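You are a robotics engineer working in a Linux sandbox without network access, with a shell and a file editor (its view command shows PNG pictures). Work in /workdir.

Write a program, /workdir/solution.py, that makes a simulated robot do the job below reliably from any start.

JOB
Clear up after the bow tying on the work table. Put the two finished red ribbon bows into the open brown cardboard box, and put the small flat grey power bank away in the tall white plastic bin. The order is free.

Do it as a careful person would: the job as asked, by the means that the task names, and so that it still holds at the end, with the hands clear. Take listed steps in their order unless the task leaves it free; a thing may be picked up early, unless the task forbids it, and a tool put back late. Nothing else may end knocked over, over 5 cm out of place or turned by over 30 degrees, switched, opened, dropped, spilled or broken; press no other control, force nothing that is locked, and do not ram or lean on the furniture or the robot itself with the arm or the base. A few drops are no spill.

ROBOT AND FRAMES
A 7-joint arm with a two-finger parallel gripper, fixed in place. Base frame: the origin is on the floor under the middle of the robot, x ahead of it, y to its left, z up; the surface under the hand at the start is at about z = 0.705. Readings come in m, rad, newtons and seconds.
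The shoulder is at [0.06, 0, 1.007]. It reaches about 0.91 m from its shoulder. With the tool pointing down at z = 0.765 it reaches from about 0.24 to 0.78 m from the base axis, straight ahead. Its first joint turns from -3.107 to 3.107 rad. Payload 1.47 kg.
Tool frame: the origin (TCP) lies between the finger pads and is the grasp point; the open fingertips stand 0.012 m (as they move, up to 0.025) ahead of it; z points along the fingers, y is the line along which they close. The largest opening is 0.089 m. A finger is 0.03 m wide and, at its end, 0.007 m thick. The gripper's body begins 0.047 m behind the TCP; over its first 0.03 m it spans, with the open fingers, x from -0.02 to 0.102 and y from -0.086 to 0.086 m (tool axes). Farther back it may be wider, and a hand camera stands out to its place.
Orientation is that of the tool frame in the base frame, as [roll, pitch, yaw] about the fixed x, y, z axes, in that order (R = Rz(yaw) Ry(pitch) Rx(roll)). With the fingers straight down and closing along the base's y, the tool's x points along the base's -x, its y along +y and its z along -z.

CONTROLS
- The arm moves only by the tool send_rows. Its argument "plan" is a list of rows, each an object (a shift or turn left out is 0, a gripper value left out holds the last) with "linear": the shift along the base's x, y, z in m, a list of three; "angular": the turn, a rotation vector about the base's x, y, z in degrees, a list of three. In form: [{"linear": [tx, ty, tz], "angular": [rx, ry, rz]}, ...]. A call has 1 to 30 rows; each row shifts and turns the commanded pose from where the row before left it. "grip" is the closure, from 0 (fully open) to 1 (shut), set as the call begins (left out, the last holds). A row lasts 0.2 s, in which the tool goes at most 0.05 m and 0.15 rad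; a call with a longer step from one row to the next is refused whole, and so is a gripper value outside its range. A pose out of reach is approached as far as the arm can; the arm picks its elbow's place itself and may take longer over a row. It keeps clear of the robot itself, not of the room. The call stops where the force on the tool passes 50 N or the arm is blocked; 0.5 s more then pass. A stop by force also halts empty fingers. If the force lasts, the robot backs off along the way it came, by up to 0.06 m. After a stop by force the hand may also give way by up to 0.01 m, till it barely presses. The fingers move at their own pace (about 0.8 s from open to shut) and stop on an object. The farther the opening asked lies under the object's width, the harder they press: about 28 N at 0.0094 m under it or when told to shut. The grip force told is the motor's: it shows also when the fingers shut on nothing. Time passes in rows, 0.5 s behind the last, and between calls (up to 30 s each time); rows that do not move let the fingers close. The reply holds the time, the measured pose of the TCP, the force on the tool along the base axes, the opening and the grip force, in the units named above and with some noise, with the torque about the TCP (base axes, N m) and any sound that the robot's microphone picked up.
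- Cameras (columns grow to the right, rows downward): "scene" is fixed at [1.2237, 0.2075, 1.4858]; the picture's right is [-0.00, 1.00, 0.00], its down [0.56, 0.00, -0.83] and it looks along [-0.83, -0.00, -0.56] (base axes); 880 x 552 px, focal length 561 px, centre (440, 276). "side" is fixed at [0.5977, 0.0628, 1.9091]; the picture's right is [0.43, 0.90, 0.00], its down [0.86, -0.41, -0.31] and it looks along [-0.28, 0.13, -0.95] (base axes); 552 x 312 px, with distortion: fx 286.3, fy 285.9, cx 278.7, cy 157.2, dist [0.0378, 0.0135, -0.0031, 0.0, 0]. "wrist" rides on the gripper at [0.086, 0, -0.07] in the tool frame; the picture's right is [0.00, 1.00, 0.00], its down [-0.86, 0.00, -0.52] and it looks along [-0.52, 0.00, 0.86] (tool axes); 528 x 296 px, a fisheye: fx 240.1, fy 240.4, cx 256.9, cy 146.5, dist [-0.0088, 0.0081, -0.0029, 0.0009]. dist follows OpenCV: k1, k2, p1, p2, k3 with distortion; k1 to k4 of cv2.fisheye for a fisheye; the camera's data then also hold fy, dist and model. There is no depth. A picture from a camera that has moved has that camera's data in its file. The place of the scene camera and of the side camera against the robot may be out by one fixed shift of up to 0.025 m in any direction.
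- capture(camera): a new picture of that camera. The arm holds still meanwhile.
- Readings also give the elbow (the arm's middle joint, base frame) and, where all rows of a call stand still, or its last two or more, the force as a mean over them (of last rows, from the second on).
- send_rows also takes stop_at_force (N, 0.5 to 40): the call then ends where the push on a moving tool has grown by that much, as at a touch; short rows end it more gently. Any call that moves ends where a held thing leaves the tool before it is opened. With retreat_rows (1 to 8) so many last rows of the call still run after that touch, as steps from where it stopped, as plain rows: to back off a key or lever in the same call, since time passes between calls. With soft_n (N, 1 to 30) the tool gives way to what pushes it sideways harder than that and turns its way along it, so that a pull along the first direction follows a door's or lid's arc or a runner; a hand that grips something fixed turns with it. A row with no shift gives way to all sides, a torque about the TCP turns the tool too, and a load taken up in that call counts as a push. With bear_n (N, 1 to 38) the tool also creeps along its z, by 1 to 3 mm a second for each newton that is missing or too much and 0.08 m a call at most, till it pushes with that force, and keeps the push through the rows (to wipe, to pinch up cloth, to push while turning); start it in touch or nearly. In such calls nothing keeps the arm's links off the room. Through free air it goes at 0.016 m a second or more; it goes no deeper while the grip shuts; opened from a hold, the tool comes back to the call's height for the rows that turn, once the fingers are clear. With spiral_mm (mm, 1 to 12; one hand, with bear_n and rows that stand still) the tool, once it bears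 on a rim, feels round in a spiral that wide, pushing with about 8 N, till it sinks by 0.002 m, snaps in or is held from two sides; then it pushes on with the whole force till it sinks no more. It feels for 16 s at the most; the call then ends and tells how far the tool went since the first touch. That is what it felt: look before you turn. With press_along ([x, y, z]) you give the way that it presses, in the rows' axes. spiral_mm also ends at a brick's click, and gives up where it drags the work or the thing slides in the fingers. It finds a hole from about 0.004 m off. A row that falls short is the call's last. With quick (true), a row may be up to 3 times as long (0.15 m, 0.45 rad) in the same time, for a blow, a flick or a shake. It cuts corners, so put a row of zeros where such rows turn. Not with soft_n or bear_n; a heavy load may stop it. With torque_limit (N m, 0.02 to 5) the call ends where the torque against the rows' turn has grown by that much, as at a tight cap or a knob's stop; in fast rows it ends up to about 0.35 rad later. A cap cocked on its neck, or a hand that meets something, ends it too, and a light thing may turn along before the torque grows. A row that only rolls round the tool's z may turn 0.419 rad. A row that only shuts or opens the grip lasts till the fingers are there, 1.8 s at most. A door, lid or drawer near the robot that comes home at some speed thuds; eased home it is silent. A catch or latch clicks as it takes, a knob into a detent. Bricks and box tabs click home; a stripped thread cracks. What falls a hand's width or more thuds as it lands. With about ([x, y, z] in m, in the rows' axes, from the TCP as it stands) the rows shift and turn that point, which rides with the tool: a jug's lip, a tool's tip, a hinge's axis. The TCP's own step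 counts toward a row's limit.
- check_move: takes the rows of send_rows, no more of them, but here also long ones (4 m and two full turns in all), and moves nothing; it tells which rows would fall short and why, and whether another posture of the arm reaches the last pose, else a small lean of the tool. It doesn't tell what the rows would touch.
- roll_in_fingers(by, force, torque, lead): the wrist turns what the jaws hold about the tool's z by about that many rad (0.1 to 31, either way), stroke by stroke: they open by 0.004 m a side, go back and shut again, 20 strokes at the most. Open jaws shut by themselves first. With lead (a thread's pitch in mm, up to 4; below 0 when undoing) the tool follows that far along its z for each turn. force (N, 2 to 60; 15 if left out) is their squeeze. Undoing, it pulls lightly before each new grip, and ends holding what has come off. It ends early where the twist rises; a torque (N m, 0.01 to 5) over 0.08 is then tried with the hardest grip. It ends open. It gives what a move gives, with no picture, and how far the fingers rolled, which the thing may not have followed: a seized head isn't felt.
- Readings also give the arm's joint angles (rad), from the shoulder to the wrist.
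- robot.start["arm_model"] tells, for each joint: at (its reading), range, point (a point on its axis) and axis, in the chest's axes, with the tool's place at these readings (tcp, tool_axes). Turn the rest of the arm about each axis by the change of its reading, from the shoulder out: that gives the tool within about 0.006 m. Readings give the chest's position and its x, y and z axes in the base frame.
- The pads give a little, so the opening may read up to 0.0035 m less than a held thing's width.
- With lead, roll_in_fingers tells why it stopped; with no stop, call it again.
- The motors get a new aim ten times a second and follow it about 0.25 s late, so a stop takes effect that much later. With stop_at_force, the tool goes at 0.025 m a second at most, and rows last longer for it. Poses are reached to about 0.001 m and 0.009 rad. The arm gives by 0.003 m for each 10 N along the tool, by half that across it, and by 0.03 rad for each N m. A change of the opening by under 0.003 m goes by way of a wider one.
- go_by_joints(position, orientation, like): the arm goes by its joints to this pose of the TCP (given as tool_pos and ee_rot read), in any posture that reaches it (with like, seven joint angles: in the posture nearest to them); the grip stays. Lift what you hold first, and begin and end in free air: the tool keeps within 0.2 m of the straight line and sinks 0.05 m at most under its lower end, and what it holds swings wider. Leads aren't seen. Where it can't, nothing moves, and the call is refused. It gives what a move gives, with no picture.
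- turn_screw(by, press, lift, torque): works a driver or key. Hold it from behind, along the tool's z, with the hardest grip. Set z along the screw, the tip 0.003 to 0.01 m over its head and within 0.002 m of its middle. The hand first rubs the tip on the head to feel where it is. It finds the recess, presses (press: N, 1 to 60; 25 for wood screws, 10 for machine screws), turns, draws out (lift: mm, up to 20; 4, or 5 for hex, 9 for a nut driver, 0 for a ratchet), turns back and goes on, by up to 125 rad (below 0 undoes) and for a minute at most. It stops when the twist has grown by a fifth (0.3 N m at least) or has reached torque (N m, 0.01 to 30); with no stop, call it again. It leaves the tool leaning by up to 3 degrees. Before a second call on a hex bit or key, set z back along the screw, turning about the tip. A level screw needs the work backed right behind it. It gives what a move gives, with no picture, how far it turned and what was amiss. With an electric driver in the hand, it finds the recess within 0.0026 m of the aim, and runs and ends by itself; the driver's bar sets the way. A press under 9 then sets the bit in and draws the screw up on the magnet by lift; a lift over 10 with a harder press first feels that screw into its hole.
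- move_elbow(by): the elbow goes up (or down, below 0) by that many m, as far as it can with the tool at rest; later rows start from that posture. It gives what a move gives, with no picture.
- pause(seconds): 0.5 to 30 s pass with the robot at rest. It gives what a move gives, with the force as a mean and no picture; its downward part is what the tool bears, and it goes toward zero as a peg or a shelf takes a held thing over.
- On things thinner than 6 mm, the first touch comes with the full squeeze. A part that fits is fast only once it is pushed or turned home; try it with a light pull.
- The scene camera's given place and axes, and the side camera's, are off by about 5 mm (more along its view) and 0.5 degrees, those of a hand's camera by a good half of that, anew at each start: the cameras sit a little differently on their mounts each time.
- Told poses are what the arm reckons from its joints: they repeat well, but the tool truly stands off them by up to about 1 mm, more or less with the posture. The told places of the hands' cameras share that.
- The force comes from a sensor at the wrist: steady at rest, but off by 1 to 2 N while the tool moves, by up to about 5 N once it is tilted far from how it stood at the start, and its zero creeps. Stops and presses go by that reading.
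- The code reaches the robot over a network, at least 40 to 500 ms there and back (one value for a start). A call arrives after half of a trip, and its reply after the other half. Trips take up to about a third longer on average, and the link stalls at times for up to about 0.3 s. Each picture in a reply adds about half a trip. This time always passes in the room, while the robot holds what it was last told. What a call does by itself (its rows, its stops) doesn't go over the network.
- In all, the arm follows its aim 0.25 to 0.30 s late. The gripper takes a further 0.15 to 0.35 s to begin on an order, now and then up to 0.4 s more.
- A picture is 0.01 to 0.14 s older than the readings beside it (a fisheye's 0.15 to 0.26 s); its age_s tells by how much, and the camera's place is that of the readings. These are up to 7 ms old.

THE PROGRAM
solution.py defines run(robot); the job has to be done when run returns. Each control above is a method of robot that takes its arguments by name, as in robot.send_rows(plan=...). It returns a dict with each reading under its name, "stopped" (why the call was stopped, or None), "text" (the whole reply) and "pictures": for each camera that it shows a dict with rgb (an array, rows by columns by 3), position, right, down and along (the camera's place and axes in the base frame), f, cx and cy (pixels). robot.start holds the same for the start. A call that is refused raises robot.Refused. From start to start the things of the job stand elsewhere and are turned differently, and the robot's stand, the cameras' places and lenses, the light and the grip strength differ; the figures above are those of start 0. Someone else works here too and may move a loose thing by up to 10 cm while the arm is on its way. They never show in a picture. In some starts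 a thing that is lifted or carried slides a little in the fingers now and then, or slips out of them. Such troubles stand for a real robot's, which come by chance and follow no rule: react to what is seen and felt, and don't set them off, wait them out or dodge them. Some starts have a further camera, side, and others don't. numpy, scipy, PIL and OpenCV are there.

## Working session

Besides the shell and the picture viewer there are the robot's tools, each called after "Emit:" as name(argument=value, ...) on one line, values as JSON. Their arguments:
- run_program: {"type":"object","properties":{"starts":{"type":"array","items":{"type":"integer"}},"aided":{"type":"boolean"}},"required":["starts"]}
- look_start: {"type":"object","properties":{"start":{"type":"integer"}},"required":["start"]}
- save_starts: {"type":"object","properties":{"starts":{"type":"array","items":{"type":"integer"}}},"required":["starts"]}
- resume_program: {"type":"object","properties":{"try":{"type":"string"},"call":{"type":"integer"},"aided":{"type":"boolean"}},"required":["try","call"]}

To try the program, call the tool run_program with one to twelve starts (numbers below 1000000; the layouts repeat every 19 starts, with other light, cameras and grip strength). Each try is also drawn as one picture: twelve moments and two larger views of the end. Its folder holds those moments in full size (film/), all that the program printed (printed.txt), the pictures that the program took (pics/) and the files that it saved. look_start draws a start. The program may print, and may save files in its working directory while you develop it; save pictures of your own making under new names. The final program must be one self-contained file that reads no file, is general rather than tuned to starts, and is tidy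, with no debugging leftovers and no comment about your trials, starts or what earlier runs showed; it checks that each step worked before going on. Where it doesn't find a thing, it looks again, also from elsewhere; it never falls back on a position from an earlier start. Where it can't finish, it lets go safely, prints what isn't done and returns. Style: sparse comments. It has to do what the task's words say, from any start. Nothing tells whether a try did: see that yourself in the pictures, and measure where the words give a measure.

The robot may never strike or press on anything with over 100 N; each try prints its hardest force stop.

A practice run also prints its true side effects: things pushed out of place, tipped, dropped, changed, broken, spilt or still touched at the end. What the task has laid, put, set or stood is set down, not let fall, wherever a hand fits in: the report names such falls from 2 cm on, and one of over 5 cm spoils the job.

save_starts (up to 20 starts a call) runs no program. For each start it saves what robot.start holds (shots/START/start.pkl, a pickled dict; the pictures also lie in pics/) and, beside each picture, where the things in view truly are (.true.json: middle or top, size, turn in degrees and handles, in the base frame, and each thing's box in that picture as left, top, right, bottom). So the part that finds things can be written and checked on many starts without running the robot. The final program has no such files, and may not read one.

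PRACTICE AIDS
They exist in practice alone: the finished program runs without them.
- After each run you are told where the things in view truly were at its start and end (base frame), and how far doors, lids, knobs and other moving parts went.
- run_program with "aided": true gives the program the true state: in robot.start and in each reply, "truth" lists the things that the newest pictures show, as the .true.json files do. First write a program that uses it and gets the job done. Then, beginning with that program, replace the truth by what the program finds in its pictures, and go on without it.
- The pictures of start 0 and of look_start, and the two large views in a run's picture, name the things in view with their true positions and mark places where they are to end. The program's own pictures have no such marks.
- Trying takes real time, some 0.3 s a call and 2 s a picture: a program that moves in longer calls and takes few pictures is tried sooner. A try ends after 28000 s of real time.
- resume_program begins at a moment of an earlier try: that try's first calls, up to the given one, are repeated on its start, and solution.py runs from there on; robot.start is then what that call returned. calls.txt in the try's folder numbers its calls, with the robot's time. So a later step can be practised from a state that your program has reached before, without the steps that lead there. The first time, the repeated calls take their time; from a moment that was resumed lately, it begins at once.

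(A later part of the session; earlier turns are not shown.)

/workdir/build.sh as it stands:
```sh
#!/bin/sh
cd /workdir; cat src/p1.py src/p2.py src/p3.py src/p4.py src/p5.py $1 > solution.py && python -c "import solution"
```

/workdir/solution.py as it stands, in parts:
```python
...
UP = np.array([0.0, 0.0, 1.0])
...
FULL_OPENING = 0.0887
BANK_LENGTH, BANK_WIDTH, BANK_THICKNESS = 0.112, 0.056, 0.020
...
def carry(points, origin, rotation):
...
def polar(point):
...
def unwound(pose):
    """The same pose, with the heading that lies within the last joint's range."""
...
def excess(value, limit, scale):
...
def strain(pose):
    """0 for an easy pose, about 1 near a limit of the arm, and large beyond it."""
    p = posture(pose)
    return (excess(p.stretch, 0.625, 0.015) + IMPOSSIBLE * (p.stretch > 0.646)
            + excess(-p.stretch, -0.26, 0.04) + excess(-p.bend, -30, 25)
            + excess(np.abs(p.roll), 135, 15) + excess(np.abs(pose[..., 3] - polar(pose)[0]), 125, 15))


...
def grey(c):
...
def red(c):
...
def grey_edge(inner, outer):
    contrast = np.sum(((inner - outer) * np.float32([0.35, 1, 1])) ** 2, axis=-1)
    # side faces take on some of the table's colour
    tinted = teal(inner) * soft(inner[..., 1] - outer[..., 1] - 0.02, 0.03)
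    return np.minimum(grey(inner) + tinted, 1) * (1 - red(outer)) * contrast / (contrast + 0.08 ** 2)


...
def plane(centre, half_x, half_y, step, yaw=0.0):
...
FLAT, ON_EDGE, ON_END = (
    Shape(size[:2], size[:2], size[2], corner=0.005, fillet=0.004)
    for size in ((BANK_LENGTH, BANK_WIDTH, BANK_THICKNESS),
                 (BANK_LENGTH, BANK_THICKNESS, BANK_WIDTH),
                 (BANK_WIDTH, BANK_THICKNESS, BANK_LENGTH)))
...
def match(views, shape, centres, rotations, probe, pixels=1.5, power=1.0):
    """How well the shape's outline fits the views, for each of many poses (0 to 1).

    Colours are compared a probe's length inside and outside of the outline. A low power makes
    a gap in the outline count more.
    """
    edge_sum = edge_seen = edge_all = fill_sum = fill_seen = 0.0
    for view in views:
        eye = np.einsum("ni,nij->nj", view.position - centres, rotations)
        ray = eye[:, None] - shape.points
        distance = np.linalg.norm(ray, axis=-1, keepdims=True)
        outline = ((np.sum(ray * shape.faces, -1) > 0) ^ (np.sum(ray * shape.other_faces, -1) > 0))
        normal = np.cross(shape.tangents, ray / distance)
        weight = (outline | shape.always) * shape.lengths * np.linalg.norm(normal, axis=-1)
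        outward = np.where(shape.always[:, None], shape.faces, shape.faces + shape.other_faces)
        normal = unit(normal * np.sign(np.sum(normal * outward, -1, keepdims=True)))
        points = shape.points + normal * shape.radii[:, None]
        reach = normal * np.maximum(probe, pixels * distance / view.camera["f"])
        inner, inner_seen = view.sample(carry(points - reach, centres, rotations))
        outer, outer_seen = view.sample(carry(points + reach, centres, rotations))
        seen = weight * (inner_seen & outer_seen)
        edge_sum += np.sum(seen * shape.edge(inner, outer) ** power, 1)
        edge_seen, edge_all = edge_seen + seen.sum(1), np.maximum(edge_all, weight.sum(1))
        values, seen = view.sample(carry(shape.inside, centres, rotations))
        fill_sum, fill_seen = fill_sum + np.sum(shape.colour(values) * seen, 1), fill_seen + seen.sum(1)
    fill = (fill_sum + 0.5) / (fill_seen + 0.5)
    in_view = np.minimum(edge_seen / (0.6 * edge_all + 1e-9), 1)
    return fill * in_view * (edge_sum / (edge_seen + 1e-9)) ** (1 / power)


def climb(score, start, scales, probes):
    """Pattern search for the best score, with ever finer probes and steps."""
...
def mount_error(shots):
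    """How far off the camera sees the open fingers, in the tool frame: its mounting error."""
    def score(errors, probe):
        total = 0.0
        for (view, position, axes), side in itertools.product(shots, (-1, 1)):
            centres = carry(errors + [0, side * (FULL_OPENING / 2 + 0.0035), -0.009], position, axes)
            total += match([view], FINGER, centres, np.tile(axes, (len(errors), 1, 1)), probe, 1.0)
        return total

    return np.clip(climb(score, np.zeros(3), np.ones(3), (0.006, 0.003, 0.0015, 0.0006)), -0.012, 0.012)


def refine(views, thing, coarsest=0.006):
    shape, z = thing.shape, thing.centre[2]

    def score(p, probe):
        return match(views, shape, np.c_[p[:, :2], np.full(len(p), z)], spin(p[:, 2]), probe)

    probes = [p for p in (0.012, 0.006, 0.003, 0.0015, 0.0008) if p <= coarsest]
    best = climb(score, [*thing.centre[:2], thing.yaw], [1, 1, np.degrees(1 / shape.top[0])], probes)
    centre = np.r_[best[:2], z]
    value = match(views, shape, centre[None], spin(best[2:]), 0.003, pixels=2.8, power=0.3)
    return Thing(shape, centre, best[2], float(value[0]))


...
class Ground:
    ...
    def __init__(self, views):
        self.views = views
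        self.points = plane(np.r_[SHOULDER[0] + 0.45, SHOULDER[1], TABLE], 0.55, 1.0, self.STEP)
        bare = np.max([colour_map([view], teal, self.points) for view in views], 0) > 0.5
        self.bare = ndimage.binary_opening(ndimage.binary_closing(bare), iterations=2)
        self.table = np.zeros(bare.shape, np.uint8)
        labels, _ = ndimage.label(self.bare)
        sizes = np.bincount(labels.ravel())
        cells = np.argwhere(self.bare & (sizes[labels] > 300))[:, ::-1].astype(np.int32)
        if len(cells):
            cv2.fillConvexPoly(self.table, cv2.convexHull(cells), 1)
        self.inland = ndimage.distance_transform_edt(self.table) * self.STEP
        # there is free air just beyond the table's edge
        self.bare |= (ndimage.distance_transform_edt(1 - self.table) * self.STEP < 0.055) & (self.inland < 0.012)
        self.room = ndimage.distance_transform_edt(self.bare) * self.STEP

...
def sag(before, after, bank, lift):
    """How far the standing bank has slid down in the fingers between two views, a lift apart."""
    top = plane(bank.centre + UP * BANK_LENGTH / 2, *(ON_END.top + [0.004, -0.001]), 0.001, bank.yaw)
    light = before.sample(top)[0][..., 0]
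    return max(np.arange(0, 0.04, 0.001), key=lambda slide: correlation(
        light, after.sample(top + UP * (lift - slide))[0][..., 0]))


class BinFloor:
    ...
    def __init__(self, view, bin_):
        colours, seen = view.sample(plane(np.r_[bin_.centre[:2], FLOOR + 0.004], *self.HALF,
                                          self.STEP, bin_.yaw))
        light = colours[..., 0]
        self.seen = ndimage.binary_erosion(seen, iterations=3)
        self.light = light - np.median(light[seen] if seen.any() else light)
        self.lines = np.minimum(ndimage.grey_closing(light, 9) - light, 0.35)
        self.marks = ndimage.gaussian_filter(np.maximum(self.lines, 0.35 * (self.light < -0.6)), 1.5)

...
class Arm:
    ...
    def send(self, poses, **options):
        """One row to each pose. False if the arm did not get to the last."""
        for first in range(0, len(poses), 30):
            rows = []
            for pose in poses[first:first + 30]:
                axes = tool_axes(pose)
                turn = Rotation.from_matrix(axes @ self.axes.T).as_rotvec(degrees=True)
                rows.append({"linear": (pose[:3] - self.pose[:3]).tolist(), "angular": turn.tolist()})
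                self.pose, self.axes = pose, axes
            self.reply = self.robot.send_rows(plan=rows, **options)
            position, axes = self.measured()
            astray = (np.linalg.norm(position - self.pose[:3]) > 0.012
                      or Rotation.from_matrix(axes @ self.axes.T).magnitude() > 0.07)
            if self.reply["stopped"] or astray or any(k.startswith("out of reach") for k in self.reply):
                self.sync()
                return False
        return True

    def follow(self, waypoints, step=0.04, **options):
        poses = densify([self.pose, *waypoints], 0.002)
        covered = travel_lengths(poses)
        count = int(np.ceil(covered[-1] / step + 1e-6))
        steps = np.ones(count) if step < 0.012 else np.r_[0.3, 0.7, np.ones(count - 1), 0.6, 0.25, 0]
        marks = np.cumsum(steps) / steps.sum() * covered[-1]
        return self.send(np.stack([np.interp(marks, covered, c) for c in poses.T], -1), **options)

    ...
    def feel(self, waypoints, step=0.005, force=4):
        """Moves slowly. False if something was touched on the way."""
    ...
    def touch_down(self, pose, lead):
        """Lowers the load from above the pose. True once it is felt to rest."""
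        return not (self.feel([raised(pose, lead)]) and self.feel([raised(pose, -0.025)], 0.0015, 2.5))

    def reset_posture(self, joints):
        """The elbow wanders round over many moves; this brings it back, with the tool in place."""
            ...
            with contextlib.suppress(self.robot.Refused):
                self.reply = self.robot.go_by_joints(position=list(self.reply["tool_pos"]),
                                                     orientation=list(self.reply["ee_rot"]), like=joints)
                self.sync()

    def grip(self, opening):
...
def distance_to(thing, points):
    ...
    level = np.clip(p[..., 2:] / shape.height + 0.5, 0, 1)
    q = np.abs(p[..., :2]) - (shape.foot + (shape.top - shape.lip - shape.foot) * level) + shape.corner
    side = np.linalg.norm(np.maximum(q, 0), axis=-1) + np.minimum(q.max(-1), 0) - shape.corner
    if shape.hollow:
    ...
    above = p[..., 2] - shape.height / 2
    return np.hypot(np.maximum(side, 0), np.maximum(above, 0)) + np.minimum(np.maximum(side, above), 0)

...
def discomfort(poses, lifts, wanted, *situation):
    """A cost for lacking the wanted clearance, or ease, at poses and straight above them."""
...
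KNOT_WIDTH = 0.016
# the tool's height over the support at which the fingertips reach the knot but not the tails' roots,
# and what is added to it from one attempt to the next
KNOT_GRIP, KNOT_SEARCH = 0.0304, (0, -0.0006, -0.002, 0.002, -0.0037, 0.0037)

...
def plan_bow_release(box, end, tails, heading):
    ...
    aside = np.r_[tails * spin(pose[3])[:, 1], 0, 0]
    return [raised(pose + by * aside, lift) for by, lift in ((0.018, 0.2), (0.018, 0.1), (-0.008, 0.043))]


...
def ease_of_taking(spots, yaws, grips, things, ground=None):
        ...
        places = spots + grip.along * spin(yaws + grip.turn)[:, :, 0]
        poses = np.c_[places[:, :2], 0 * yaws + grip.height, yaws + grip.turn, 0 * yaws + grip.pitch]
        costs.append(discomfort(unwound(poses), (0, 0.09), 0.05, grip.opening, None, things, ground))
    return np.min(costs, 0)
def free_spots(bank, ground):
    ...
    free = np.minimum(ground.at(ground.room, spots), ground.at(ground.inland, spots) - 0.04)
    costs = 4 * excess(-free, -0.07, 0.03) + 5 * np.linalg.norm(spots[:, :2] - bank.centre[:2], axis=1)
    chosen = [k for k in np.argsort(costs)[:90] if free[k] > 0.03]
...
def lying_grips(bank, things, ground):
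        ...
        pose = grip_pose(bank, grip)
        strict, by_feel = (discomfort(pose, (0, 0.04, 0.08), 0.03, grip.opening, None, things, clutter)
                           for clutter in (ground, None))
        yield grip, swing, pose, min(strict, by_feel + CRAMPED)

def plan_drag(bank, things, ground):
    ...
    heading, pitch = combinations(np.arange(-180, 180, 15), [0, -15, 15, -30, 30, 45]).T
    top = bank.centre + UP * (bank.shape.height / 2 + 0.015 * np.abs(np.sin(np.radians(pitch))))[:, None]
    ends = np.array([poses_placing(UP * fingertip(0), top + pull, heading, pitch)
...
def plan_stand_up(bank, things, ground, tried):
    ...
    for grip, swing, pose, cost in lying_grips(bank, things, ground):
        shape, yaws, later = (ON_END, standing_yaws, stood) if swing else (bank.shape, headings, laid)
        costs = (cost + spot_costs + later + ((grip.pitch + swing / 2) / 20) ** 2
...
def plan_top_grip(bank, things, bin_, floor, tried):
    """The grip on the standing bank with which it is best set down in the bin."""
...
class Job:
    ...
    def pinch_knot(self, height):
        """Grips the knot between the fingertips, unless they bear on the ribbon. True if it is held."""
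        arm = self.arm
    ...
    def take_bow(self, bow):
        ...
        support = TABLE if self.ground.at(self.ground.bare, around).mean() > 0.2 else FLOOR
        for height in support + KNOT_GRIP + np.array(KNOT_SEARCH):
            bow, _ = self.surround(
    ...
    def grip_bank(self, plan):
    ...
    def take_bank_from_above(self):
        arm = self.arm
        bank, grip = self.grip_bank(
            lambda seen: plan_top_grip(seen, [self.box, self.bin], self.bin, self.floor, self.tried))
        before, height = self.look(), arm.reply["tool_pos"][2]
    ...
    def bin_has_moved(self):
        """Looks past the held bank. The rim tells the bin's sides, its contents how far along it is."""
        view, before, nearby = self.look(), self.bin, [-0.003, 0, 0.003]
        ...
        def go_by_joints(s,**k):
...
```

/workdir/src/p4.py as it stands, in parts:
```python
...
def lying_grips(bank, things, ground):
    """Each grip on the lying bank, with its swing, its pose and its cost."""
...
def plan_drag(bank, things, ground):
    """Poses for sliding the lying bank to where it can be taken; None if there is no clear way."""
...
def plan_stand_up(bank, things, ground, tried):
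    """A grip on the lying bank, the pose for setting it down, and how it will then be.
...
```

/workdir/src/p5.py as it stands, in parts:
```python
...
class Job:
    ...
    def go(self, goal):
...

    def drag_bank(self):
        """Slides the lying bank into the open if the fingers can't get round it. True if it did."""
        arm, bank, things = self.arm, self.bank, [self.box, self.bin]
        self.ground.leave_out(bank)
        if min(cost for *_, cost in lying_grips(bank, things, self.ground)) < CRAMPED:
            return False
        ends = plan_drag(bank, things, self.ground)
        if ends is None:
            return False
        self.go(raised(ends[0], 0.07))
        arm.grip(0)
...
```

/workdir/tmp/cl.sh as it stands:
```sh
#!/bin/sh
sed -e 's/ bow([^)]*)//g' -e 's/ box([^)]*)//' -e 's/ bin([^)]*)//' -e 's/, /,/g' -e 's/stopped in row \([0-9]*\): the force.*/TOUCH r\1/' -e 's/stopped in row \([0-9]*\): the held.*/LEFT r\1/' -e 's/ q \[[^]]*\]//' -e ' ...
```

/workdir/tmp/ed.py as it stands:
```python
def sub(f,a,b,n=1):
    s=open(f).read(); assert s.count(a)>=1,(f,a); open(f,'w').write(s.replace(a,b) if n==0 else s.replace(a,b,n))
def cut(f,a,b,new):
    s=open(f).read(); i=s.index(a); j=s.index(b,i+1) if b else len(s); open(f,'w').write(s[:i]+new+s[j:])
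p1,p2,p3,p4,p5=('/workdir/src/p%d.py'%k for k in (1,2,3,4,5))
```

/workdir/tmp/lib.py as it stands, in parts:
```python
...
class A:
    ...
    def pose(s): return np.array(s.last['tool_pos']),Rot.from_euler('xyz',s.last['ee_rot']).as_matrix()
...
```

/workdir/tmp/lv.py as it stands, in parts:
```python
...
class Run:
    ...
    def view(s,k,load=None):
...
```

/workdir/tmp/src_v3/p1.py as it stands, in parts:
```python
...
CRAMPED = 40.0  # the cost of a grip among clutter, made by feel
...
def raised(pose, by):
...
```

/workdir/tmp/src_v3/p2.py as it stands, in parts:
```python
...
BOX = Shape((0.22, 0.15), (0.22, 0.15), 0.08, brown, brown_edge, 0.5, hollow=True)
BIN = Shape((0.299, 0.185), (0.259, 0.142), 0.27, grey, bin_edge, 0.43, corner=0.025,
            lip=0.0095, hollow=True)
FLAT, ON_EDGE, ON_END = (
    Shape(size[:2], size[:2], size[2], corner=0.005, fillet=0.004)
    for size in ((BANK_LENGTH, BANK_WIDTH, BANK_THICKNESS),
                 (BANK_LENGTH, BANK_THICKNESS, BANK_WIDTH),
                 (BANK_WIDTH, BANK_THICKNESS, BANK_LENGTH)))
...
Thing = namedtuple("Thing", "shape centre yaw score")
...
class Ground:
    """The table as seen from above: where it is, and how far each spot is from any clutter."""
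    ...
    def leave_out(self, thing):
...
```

```bash
cd /workdir/tmp && cat > t22.py <<'E'
from lv import *
import time
R=Run('034_start105'); np.set_printoptions(precision=3,suppress=True)
bin_=Thing(BIN,np.array([.316,.657,.84]),67,1); box=Thing(BOX,np.array([.402,-.162,.745]),67,1)
for ks,c,y in (((0,1,2),(.701,.425),160),((6,7,8),(.756,.394),157),((10,11,12),(.812,.36),159)):
    g=Ground([R.view(k) for k in ks]); b=Thing(FLAT,np.r_[c,.715],y,1); g.leave_out(b)
    print(c,sorted((round(float(cost),1),gr.pitch,gr.turn,sw) for gr,sw,p,cost in lying_grips(b,[box,bin_],g))[:4])
    t=time.time(); print(plan_drag(b,[box,bin_],g),time.time()-t)
    try: print(plan_stand_up(b,[box,bin_],g,[])[:2])
    except Retry as e: print(e)
E
python t22.py
```

```text
(0.701, 0.425) [(40.0, -35, 0, 90), (40.0, 35, 180, -90), (40.0, 45, 180, -90), (40.1, -25, 0, 90)]
[[ 0.696  0.422  0.752 30.    15.   ]
 [ 0.731  0.387  0.752 30.    15.   ]] 0.10513782501220703
(Grip(turn=180, pitch=45, along=np.float64(-0.025), height=np.float64(0.7318376022109474), opening=np.float64(0.08)), array([  0.375,   0.349,   0.786, -75.   , -45.   ]))
(0.756, 0.394) [(5.8, 35, 180, -90), (40.8, 45, 180, -90), (41.8, -35, 0, 90), (106.9, 25, 180, -90)]
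[[ 0.744  0.394  0.754 -0.    30.   ]
 [ 0.799  0.299  0.754  0.    30.   ]] 0.09394502639770508
(Grip(turn=180, pitch=35, along=np.float64(-0.025), height=np.float64(0.7322480893967312), opening=np.float64(0.08)), array([  0.396,   0.347,   0.786, -90.   , -55.   ]))
(0.812, 0.36) [(108.9, 35, 180, -90), (114.1, 25, 180, -90), (122.5, 25, 180, 0), (143.6, 45, 180, -90)]
[[ 0.801  0.354  0.754 30.    30.   ]
 [ 0.83   0.248  0.754 30.    30.   ]] 0.09682917594909668
there is no room to take the power bank
```

```bash
cd /workdir/tmp && python - <<'E'
from ed import *
cut(p5,'    def drag_bank(self):','        self.go(raised(ends[0], 0.07))','''    def drag_bank(self):
        """Slides the lying bank into the open if a cramped grip has failed there. True if it did."""
        arm, bank, things = self.arm, self.bank, [self.box, self.bin]
        if self.bank_last_at is None or np.linalg.norm(bank.centre - self.bank_last_at) > 0.03:
            return False
        self.ground.leave_out(bank)
        ends = plan_drag(bank, things, self.ground)
        if ends is None or min(cost for *_, cost in lying_grips(bank, things, self.ground)) < CRAMPED:
            return False
''')
E
cd ..; ./build.sh tmp/debug.py
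```

```text
(no output)
```

Emit:
resume_program(try="023_start105", call=105, aided=true)

```text
start 105: the program ran to its end; ended at 812 s after 215 calls; force stops 0; side effects: none; picture: runs/035_start105/film.png
truly, at the start (base frame, m): ribbon bow middle [0.586, 0.087, 0.713], turned 96.0 degrees; small packing box middle [0.404, -0.168, 0.745], turned 155.0 degrees; ribbon bow middle [0.6, 0.18, 0.713], turned -94.0 degrees; grey power bank middle [0.3, 0.22, 0.715], turned 90.0 degrees; white plastic bin middle [0.316, 0.656, 0.84], turned 67.0 degrees
truly, at the end (base frame, m): ribbon bow middle [0.374, -0.211, 0.713], turned 65.0 degrees; small packing box middle [0.404, -0.168, 0.745], turned 155.0 degrees; ribbon bow middle [0.433, -0.127, 0.714], turned -113.0 degrees; grey power bank middle [0.328, 0.685, 0.765], turned -10.0 degrees; white plastic bin middle [0.316, 0.656, 0.84], turned 68.0 degrees
truly, parts that move: kitchen scale tare button slides from 0 (shut) to 2 (open) mm: -0 at the start, -0 to -0 on the way, -0 at the end; tally counter count key slides from 0 (shut) to 5 (open) mm: -0 at the start, -0 to -0 on the way, -0 at the end; tally counter clear key slides from 0 (shut) to 5 (open) mm: -0 at the start, -0 to -0 on the way, -0 at the end
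Looking again: it slipped out of the fingers
Looking again: there is no room to take the power bank
Looking again: it slipped out of the fingers
Looking again: it slipped out of the fingers
Looking again: it slipped out of the fingers
Done.
```

```bash
cd /workdir && d=$(ls -d runs/*_start105 | tail -1); echo $d; grep -v "^RETRY in \(surround\|stand\|plan\)" $d/log.txt | sed -n 14,60p | tmp/cl.sh 140
```

```text
runs/035_start105
 11 PIC 4 bank(0.702 0.425 0.732 y161.0 t6)
confirm_bank FLAT(0.701 0.425 160 s0.77)
 12 t279 n1 [0.627,0.43,0.931] h40 p31 F [0.2,0.3,0.2] w0.0885 g0  
 13 t283 n15 [0.298,0.615,1.14] h67 p31 F [0.6,0.3,0.1] w0.0885 g0  
 14 PIC 5 bank(0.702 0.425 0.732 y161.0 t6)
sight BIN(0.315 0.655 68 s0.66) shift 0.002824
plan_stand_up Grip(180 45 -0.025 0.732 0.08) [0.375,0.348,0.786,-75.0,-45.0] END(0.371 0.365 15 s1.00)
 15 t288 n18 [0.678,0.433,0.802] h-19 p45 F [0.8,0.5,-0.1] w0.0885 g0  
 16 t290 n1 [0.678,0.433,0.802] h-19 p45 F [0.7,0.6,0.0] w0.0804 g0  
 17 PIC 6 bank(0.702 0.425 0.732 y161.0 t6)
sight FLAT(0.702 0.424 162 s0.74) shift 0.002357
 18 t292 n5 [0.678,0.432,0.792] h-18 p45 F [0.5,0.3,-0.2] w0.0804 g0  
 19 t295 n13 [0.679,0.433,0.744] h-18 p45 F [0.7,0.3,0.5] w0.0804 g0 TOUCH r13
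 20 t297 n9 [0.678,0.432,0.814] h-18 p45 F [0.6,0.3,0.1] w0.0804 g0  
 21 t299 n5 [0.678,0.432,0.802] h-18 p45 F [0.3,0.4,0.0] w0.0804 g0  
 22 t300 n1 [0.678,0.432,0.802] h-18 p45 F [0.4,0.4,0.1] w0.0804 g0  
 23 PIC 7 bank(0.702 0.425 0.732 y161.0 t6)
sight FLAT(0.701 0.425 162 s0.75) shift 0.0007077
 24 t302 n5 [0.677,0.434,0.792] h-18 p45 F [0.5,0.4,-0.1] w0.0804 g0  
 25 t305 n13 [0.678,0.433,0.744] h-18 p45 F [0.3,0.6,0.5] w0.0807 g0 TOUCH r13
 26 t306 n1 [0.677,0.432,0.746] h-18 p45 F [0.4,0.6,-0.1] w0.0804 g0  
 27 PIC 8 bank(0.702 0.425 0.732 y161.0 t6)
sight FLAT(0.698 0.426 162 s0.71) shift 0.003435
surround done
 28 t308 n1 [0.678,0.433,0.749] h-18 p45 F [-0.4,-0.2,3.5] w0.0564 g28  
 29 t311 n9 [0.677,0.432,0.826] h-18 p45 F [0.2,0.7,-1.9] w0.0564 g28  
 30 t316 n22 [0.376,0.346,0.832] h-75 p-45 F [0.4,0.5,-1.1] w0.0561 g28  
 31 t318 n7 [0.376,0.346,0.802] h-75 p-45 F [0.3,0.4,-1.4] w0.0561 g27  
 32 t321 n30 [0.376,0.346,0.79] h-75 p-45 F [0.9,0.5,0.5] w0.0561 g27 TOUCH r11
 33 t322 n1 [0.376,0.346,0.79] h-75 p-45 F [0.3,0.7,0.5] w0.0804 g0  
 34 t325 n10 [0.376,0.346,0.871] h-75 p-45 F [0.4,0.5,0.3] w0.0804 g0  
stand_bank_up done
plan_top_grip Grip(0 12 -0.003 0.808 0.05)
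 35 t330 n20 [0.368,0.365,0.878] h15 p12 F [0.3,0.6,-0.1] w0.0804 g0  
 36 t332 n1 [0.368,0.365,0.878] h15 p12 F [0.1,0.8,0.0] w0.0504 g0  
 37 PIC 9 bank(0.369 0.370 0.761 y105.0 t90)
sight END(0.368 0.370 14 s0.83) shift 0.006321
 38 t334 n5 [0.365,0.369,0.868] h14 p12 F [0.4,0.4,0.3] w0.0504 g0  
 39 t337 n13 [0.365,0.369,0.808] h14 p12 F [0.3,0.5,0.7] w0.0504 g0  
 40 PIC 10 bank(0.369 0.370 0.761 y105.0 t90)
sight END(0.367 0.369 15 s0.80) shift 0.001153
surround done
 41 t339 n1 [0.365,0.369,0.809] h14 p12 F [0.2,0.8,0.4] w0.0201 g26  
 42 PIC 11 bank(0.369 0.370 0.761 y-77.0 t90)
 43 t342 n9 [0.365,0.369,0.889] h14 p12 F [0.2,0.6,-1.7] w0.0201 g27  
 44 PIC 12 bank(0.369 0.370 0.841 y-83.0 t90)
sag 0
```

```bash
cd /workdir && grep -v "^RETRY in \(surround\|stand\|plan\)" runs/035_start105/log.txt | sed -n 60,400p | grep -E -A0 "RETRY|held thing|identify|confirm|plan_|sag|change" | tmp/cl.sh 170 | sed -e 's/BIN([^)]*) BOX([^)]*) //' -e 's/ boxed.*//' | awk '!s[$0]++'; grep PIC runs/035_start105/log.txt | tmp/cl.sh | awk '{k=$4" "$5" "$6" "$8; if(k!=p) print; p=k}' | sed -n 4,40p
```

```text
sag 0
 45 t345 n19 [0.365,0.369,1.108] h62 p31 F [-0.1,-0.6,2.1] w0.0099 g0 LEFT r11
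RETRY in lower_into_bin it slipped out of the fingers
RETRY in move_bank it slipped out of the fingers
--
identify FLAT(0.405 0.487 37 s0.90) []
confirm_bank FLAT(0.405 0.487 37 s0.90)
RETRY in move_bank there is no room to take the power bank
plan_drag [[0.411,0.484,0.752,-30.0,-15.0],[0.356,0.389,0.752,-30.0,-15.0]]
 68 t430 n30 [0.411,0.484,0.752] h-30 p-15 F [0.3,0.7,1.3] w0.0000 g23 TOUCH r15
identify FLAT(0.351 0.394 38 s0.89) []
confirm_bank FLAT(0.351 0.394 38 s0.89)
plan_stand_up Grip(0 35 -0.025 0.732 0.08) [0.359,0.379,0.786,-60.0,-55.0] END(0.351 0.394 30 s1.00)
 91 t500 n30 [0.36,0.38,0.787] h-60 p-55 F [0.5,0.6,1.2] w0.0561 g27 TOUCH r14
plan_top_grip Grip(0 12 -0.003 0.808 0.05)
sag 0.001
 104 t525 n16 [0.346,0.4,1.089] h31 p13 F [-1.2,1.6,0.0] w0.0084 g0 LEFT r9
identify END(0.348 0.394 32 s0.85) []
confirm_bank END(0.350 0.395 30 s0.88)
plan_top_grip Grip(0 18 -0.008 0.814 0.05)
 128 t587 n9 [0.342,0.392,0.894] h30 p18 F [0.3,0.6,0.6] w0.0087 g0 LEFT r9
identify EDGE(0.406 0.448 47 s0.87) []
confirm_bank EDGE(0.407 0.449 47 s0.89)
plan_stand_up Grip(0 25 -0.025 0.75 0.044) [0.329,0.377,0.786,-45.0,-65.0] END(0.317 0.389 -45 s1.00)
 152 t652 n9 [0.39,0.432,0.831] h47 p25 F [0.3,0.6,1.3] w0.0096 g0 LEFT r9
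identify EDGE(0.398 0.438 41 s0.87) []
confirm_bank EDGE(0.399 0.439 42 s0.89)
plan_stand_up Grip(0 35 -0.025 0.75 0.044) [0.382,0.383,0.786,165.0,-55.0] END(0.399 0.379 165 s1.00)
 179 t728 n30 [0.382,0.383,0.787] h165 p-55 F [0.5,0.4,0.7] w0.0201 g28 TOUCH r15
plan_top_grip Grip(180 12 -0.003 0.808 0.05)
 200 t780 n30 [0.328,0.684,0.82] h68 p12 F [0.1,0.1,-0.5] w0.0201 g28 TOUCH r12
change 0.001828
identify None []
 49 PIC 13 bank(0.407 0.489 0.715 y38.0 t0)
 73 PIC 21 bank(0.353 0.395 0.715 y38.0 t0)
 96 PIC 27 bank(0.351 0.394 0.761 y48.0 t90)
 103 PIC 30 bank(0.351 0.395 0.841 y-43.0 t90)
 108 PIC 31 bank(0.350 0.396 0.761 y174.0 t90)
 133 PIC 40 bank(0.407 0.450 0.733 y-132.0 t90)
 156 PIC 48 bank(0.399 0.440 0.733 y-137.0 t90)
 185 PIC 56 bank(0.399 0.378 0.761 y100.0 t90)
 192 PIC 59 bank(0.399 0.378 0.842 y-104.0 t90)
 194 PIC 60 bank(0.310 0.638 1.096 y-112.0 t90)
 196 PIC 61 bank(0.303 0.621 1.012 y68.0 t90)
 206 PIC 62 bank(0.328 0.685 0.765 y-10.0 t90)
```

```bash
cd /workdir && ./build.sh && (python -m pyflakes solution.py 2>&1 | head); awk 'length>100{print FILENAME":"FNR": "length}' src/p*.py; python - <<'E'
import ast,re,collections
s=open('/workdir/solution.py').read(); t=ast.parse(s)
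names=[n.name for n in ast.walk(t) if isinstance(n,(ast.FunctionDef,ast.ClassDef))]
names+=[n.id for n in ast.walk(t) if isinstance(n,ast.Name) and isinstance(n.ctx,ast.Store) and n.id.isupper()]
names+=[n.attr for n in ast.walk(t) if isinstance(n,ast.Attribute) and isinstance(n.ctx,ast.Store)]
print('once:',[n for n in set(names) if len(re.findall(r'\b'+n+r'\b',s))<2])
for f in ast.walk(t):
    if isinstance(f,ast.FunctionDef):
        st={n.id for n in ast.walk(f) if isinstance(n,ast.Name) and isinstance(n.ctx,ast.Store)}|{a.arg for a in f.args.args}
        ld={n.id for n in ast.walk(f) if isinstance(n,ast.Name) and isinstance(n.ctx,ast.Load)}
        if st-ld-{'_','self'}: print(f.name,st-ld-{'_','self'})
print(len(s.split('\n')))
E
```

```text
python3.13: No module named pyflakes
src/p1.py:163: 103
src/p2.py:33: 101
src/p2.py:199: 104
src/p2.py:226: 101
src/p2.py:230: 104
src/p2.py:240: 101
src/p2.py:337: 113
src/p2.py:397: 101
src/p2.py:415: 101
src/p3.py:32: 102
src/p3.py:38: 104
src/p3.py:47: 101
src/p3.py:70: 103
src/p3.py:77: 105
src/p3.py:98: 103
src/p3.py:103: 103
src/p4.py:12: 101
src/p4.py:76: 106
src/p4.py:92: 101
src/p4.py:93: 101
src/p4.py:100: 103
src/p4.py:112: 103
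src/p4.py:129: 105
src/p4.py:150: 102
src/p5.py:142: 104
src/p5.py:237: 101
src/p5.py:243: 102
src/p5.py:272: 101
src/p5.py:283: 104
once: ['run']
1401
```

```bash
cd /workdir/tmp && python - <<'E'
from ed import *
sub(p1,'''            + excess(np.abs(p.roll), 135, 15) + excess(np.abs(pose[..., 3] - polar(pose)[0]), 125, 15))''','''            + excess(np.abs(p.roll), 135, 15)
            + excess(np.abs(pose[..., 3] - polar(pose)[0]), 125, 15))''')
sub(p2,'''    return np.minimum(grey(inner) + tinted, 1) * (1 - red(outer)) * contrast / (contrast + 0.08 ** 2)''','''    sharp = contrast / (contrast + 0.08 ** 2)
    return np.minimum(grey(inner) + tinted, 1) * (1 - red(outer)) * sharp''')
sub(p2,'''        fill_sum, fill_seen = fill_sum + np.sum(shape.colour(values) * seen, 1), fill_seen + seen.sum(1)''','''        fill_sum += np.sum(shape.colour(values) * seen, 1)
        fill_seen += seen.sum(1)''')
sub(p2,'''            centres = carry(errors + [0, side * (FULL_OPENING / 2 + 0.0035), -0.009], position, axes)''','''            finger = [0, side * (FULL_OPENING / 2 + 0.0035), -0.009]
            centres = carry(errors + finger, position, axes)''')
sub(p2,'''    return np.clip(climb(score, np.zeros(3), np.ones(3), (0.006, 0.003, 0.0015, 0.0006)), -0.012, 0.012)''','''    error = climb(score, np.zeros(3), np.ones(3), (0.006, 0.003, 0.0015, 0.0006))
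    return np.clip(error, -0.012, 0.012)''')
sub(p2,'''    best = climb(score, [*thing.centre[:2], thing.yaw], [1, 1, np.degrees(1 / shape.top[0])], probes)''','''    scales = [1, 1, np.degrees(1 / shape.top[0])]
    best = climb(score, [*thing.centre[:2], thing.yaw], scales, probes)''')
sub(p2,'''        self.bare |= (ndimage.distance_transform_edt(1 - self.table) * self.STEP < 0.055) & (self.inland < 0.012)''','''        offshore = ndimage.distance_transform_edt(1 - self.table) * self.STEP
        self.bare |= (offshore < 0.055) & (self.inland < 0.012)''')
sub(p2,'''    top = plane(bank.centre + UP * BANK_LENGTH / 2, *(ON_END.top + [0.004, -0.001]), 0.001, bank.yaw)''','''    half = ON_END.top + [0.004, -0.001]
    top = plane(bank.centre + UP * BANK_LENGTH / 2, *half, 0.001, bank.yaw)''')
sub(p2,'''        self.marks = ndimage.gaussian_filter(np.maximum(self.lines, 0.35 * (self.light < -0.6)), 1.5)''','''        dark = 0.35 * (self.light < -0.6)
        self.marks = ndimage.gaussian_filter(np.maximum(self.lines, dark), 1.5)''')
sub(p3,'''                rows.append({"linear": (pose[:3] - self.pose[:3]).tolist(), "angular": turn.tolist()})''','''                rows.append({"linear": (pose - self.pose)[:3].tolist(), "angular": turn.tolist()})''')
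sub(p3,'''            if self.reply["stopped"] or astray or any(k.startswith("out of reach") for k in self.reply):''','''            short = any(key.startswith("out of reach") for key in self.reply)
            if self.reply["stopped"] or astray or short:''')
sub(p3,'''        steps = np.ones(count) if step < 0.012 else np.r_[0.3, 0.7, np.ones(count - 1), 0.6, 0.25, 0]''','''        eased = np.r_[0.3, 0.7, np.ones(count - 1), 0.6, 0.25, 0]
        steps = np.ones(count) if step < 0.012 else eased''')
sub(p3,'''        return not (self.feel([raised(pose, lead)]) and self.feel([raised(pose, -0.025)], 0.0015, 2.5))''','''        return not (self.feel([raised(pose, lead)])
                    and self.feel([raised(pose, -0.025)], 0.0015, 2.5))''')
sub(p3,'''                self.reply = self.robot.go_by_joints(position=list(self.reply["tool_pos"]),
                                                     orientation=list(self.reply["ee_rot"]), like=joints)''','''                self.reply = self.robot.go_by_joints(
                    position=list(self.reply["tool_pos"]), orientation=list(self.reply["ee_rot"]),
                    like=joints)''')
sub(p3,'''    q = np.abs(p[..., :2]) - (shape.foot + (shape.top - shape.lip - shape.foot) * level) + shape.corner''','''    half = shape.foot + (shape.top - shape.lip - shape.foot) * level
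    q = np.abs(p[..., :2]) - half + shape.corner''')
sub(p3,'''    return np.hypot(np.maximum(side, 0), np.maximum(above, 0)) + np.minimum(np.maximum(side, above), 0)''','''    outside = np.hypot(np.maximum(side, 0), np.maximum(above, 0))
    return outside + np.minimum(np.maximum(side, above), 0)''')
sub(p4,'''# the tool's height over the support at which the fingertips reach the knot but not the tails' roots,
# and what is added to it from one attempt to the next
KNOT_GRIP, KNOT_SEARCH = 0.0304, (0, -0.0006, -0.002, 0.002, -0.0037, 0.0037)''','''# the tool's height over the support at which the fingertips reach the knot but not the tails' roots
KNOT_GRIP = 0.0304
KNOT_SEARCH = np.array([0, -0.0006, -0.002, 0.002, -0.0037, 0.0037])''')
sub(p5,'support + KNOT_GRIP + np.array(KNOT_SEARCH)','support + KNOT_GRIP + KNOT_SEARCH')
sub(p4,'''    return [raised(pose + by * aside, lift) for by, lift in ((0.018, 0.2), (0.018, 0.1), (-0.008, 0.043))]''','''    return [raised(pose + by * aside, lift)
            for by, lift in ((0.018, 0.2), (0.018, 0.1), (-0.008, 0.043))]''')
sub(p4,'''        poses = np.c_[places[:, :2], 0 * yaws + grip.height, yaws + grip.turn, 0 * yaws + grip.pitch]
        costs.append(discomfort(unwound(poses), (0, 0.09), 0.05, grip.opening, None, things, ground))''','''        poses = unwound(np.c_[places[:, :2], 0 * yaws + grip.height, yaws + grip.turn,
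                              0 * yaws + grip.pitch])
        costs.append(discomfort(poses, (0, 0.09), 0.05, grip.opening, None, things, ground))''')
sub(p4,'''    costs = 4 * excess(-free, -0.07, 0.03) + 5 * np.linalg.norm(spots[:, :2] - bank.centre[:2], axis=1)''','''    far = np.linalg.norm(spots[:, :2] - bank.centre[:2], axis=1)
    costs = 4 * excess(-free, -0.07, 0.03) + 5 * far''')
sub(p4,'''        strict, by_feel = (discomfort(pose, (0, 0.04, 0.08), 0.03, grip.opening, None, things, clutter)
                           for clutter in (ground, None))''','''        strict, by_feel = (
            discomfort(pose, (0, 0.04, 0.08), 0.03, grip.opening, None, things, clutter)
            for clutter in (ground, None))''')
sub(p4,'''    top = bank.centre + UP * (bank.shape.height / 2 + 0.015 * np.abs(np.sin(np.radians(pitch))))[:, None]''','''    rise = bank.shape.height / 2 + 0.015 * np.abs(np.sin(np.radians(pitch)))
    top = bank.centre + UP * rise[:, None]''')
sub(p4,'''        shape, yaws, later = (ON_END, standing_yaws, stood) if swing else (bank.shape, headings, laid)''','''        shape, yaws, later = ((ON_END, standing_yaws, stood) if swing
                              else (bank.shape, headings, laid))''')
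sub(p5,'''"""Grips the knot between the fingertips, unless they bear on the ribbon. True if it is held."""''','''"""Grips the knot, unless the fingertips bear on the ribbon. True if it is held."""''')
sub(p5,'''"""Slides the lying bank into the open if a cramped grip has failed there. True if it did."""''','''"""Slides the lying bank into the open after a cramped grip has failed. True if it did."""''')
sub(p5,'''        ends = plan_drag(bank, things, self.ground)
        if ends is None or min(cost for *_, cost in lying_grips(bank, things, self.ground)) < CRAMPED:''','''        cramped = min(cost for *_, cost in lying_grips(bank, things, self.ground)) >= CRAMPED
        ends = plan_drag(bank, things, self.ground) if cramped else None
        if ends is None:''')
sub(p5,'''        bank, grip = self.grip_bank(
            lambda seen: plan_top_grip(seen, [self.box, self.bin], self.bin, self.floor, self.tried))''','''        bank, grip = self.grip_bank(lambda seen: plan_top_grip(
            seen, [self.box, self.bin], self.bin, self.floor, self.tried))''')
sub(p5,'''"""Looks past the held bank. The rim tells the bin's sides, its contents how far along it is."""''','''"""Looks past the held bank: the rim tells the bin's sides, its contents the ends."""''')
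E
cd ..; ./build.sh; awk 'length>100{print FILENAME":"FNR": "length}' solution.py; grep -n "#" solution.py | cut -c1-130; cp solution.py tmp/final_v1.py
```

```text
19:FLOOR = TABLE + 0.004  # inside the tray, the box or the bin
20:CLUTTER = 0.05  # height assumed for whatever is not bare table
21:CRAMPED = 40.0  # the cost of a grip among clutter, made by feel
22:IMPOSSIBLE = 100.0  # a plan that costs this much is not carried out
33:LOOK_DOWN = 31.0  # the pitch at which the wrist camera looks straight down
35:# (azimuth, radius, height) of the tool; the later ones are for looking again
78:# ---------------------------------------------------------------- the arm's geometry
191:# ---------------------------------------------------------------- seeing
197:# Colours are (log brightness, log red/green, log blue/green), the last two less the table's.
220:    # side faces take on some of the table's colour
359:SEEN_FROM_AFAR = {FLAT: 0.64, ON_EDGE: 0.61, ON_END: 0.48}  # scores that make a likely bank
530:        # there is free air just beyond the table's edge
556:            # the bundle of loose ribbon is far larger than two bows
643:# ---------------------------------------------------------------- moving
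806:# ---------------------------------------------------------------- planning
808:# turn and along are relative to the thing's long axis and centre; height is that of the tool
815:# the tool's height over the support at which the fingertips reach the knot but not the tails' roots
819:# (pitch when the lying bank is taken, swing that stands it on end or 0 for only carrying it)
821:# for the standing bank: from the deepest grip to the one that reaches farthest
1016:    # the way begins where the camera sees the rim well
1033:# ---------------------------------------------------------------- the job
1150:                    # it lies on something that the fingertips meet before the table
1154:                # so close a view tells that the thing is there, but less well than the last where
```

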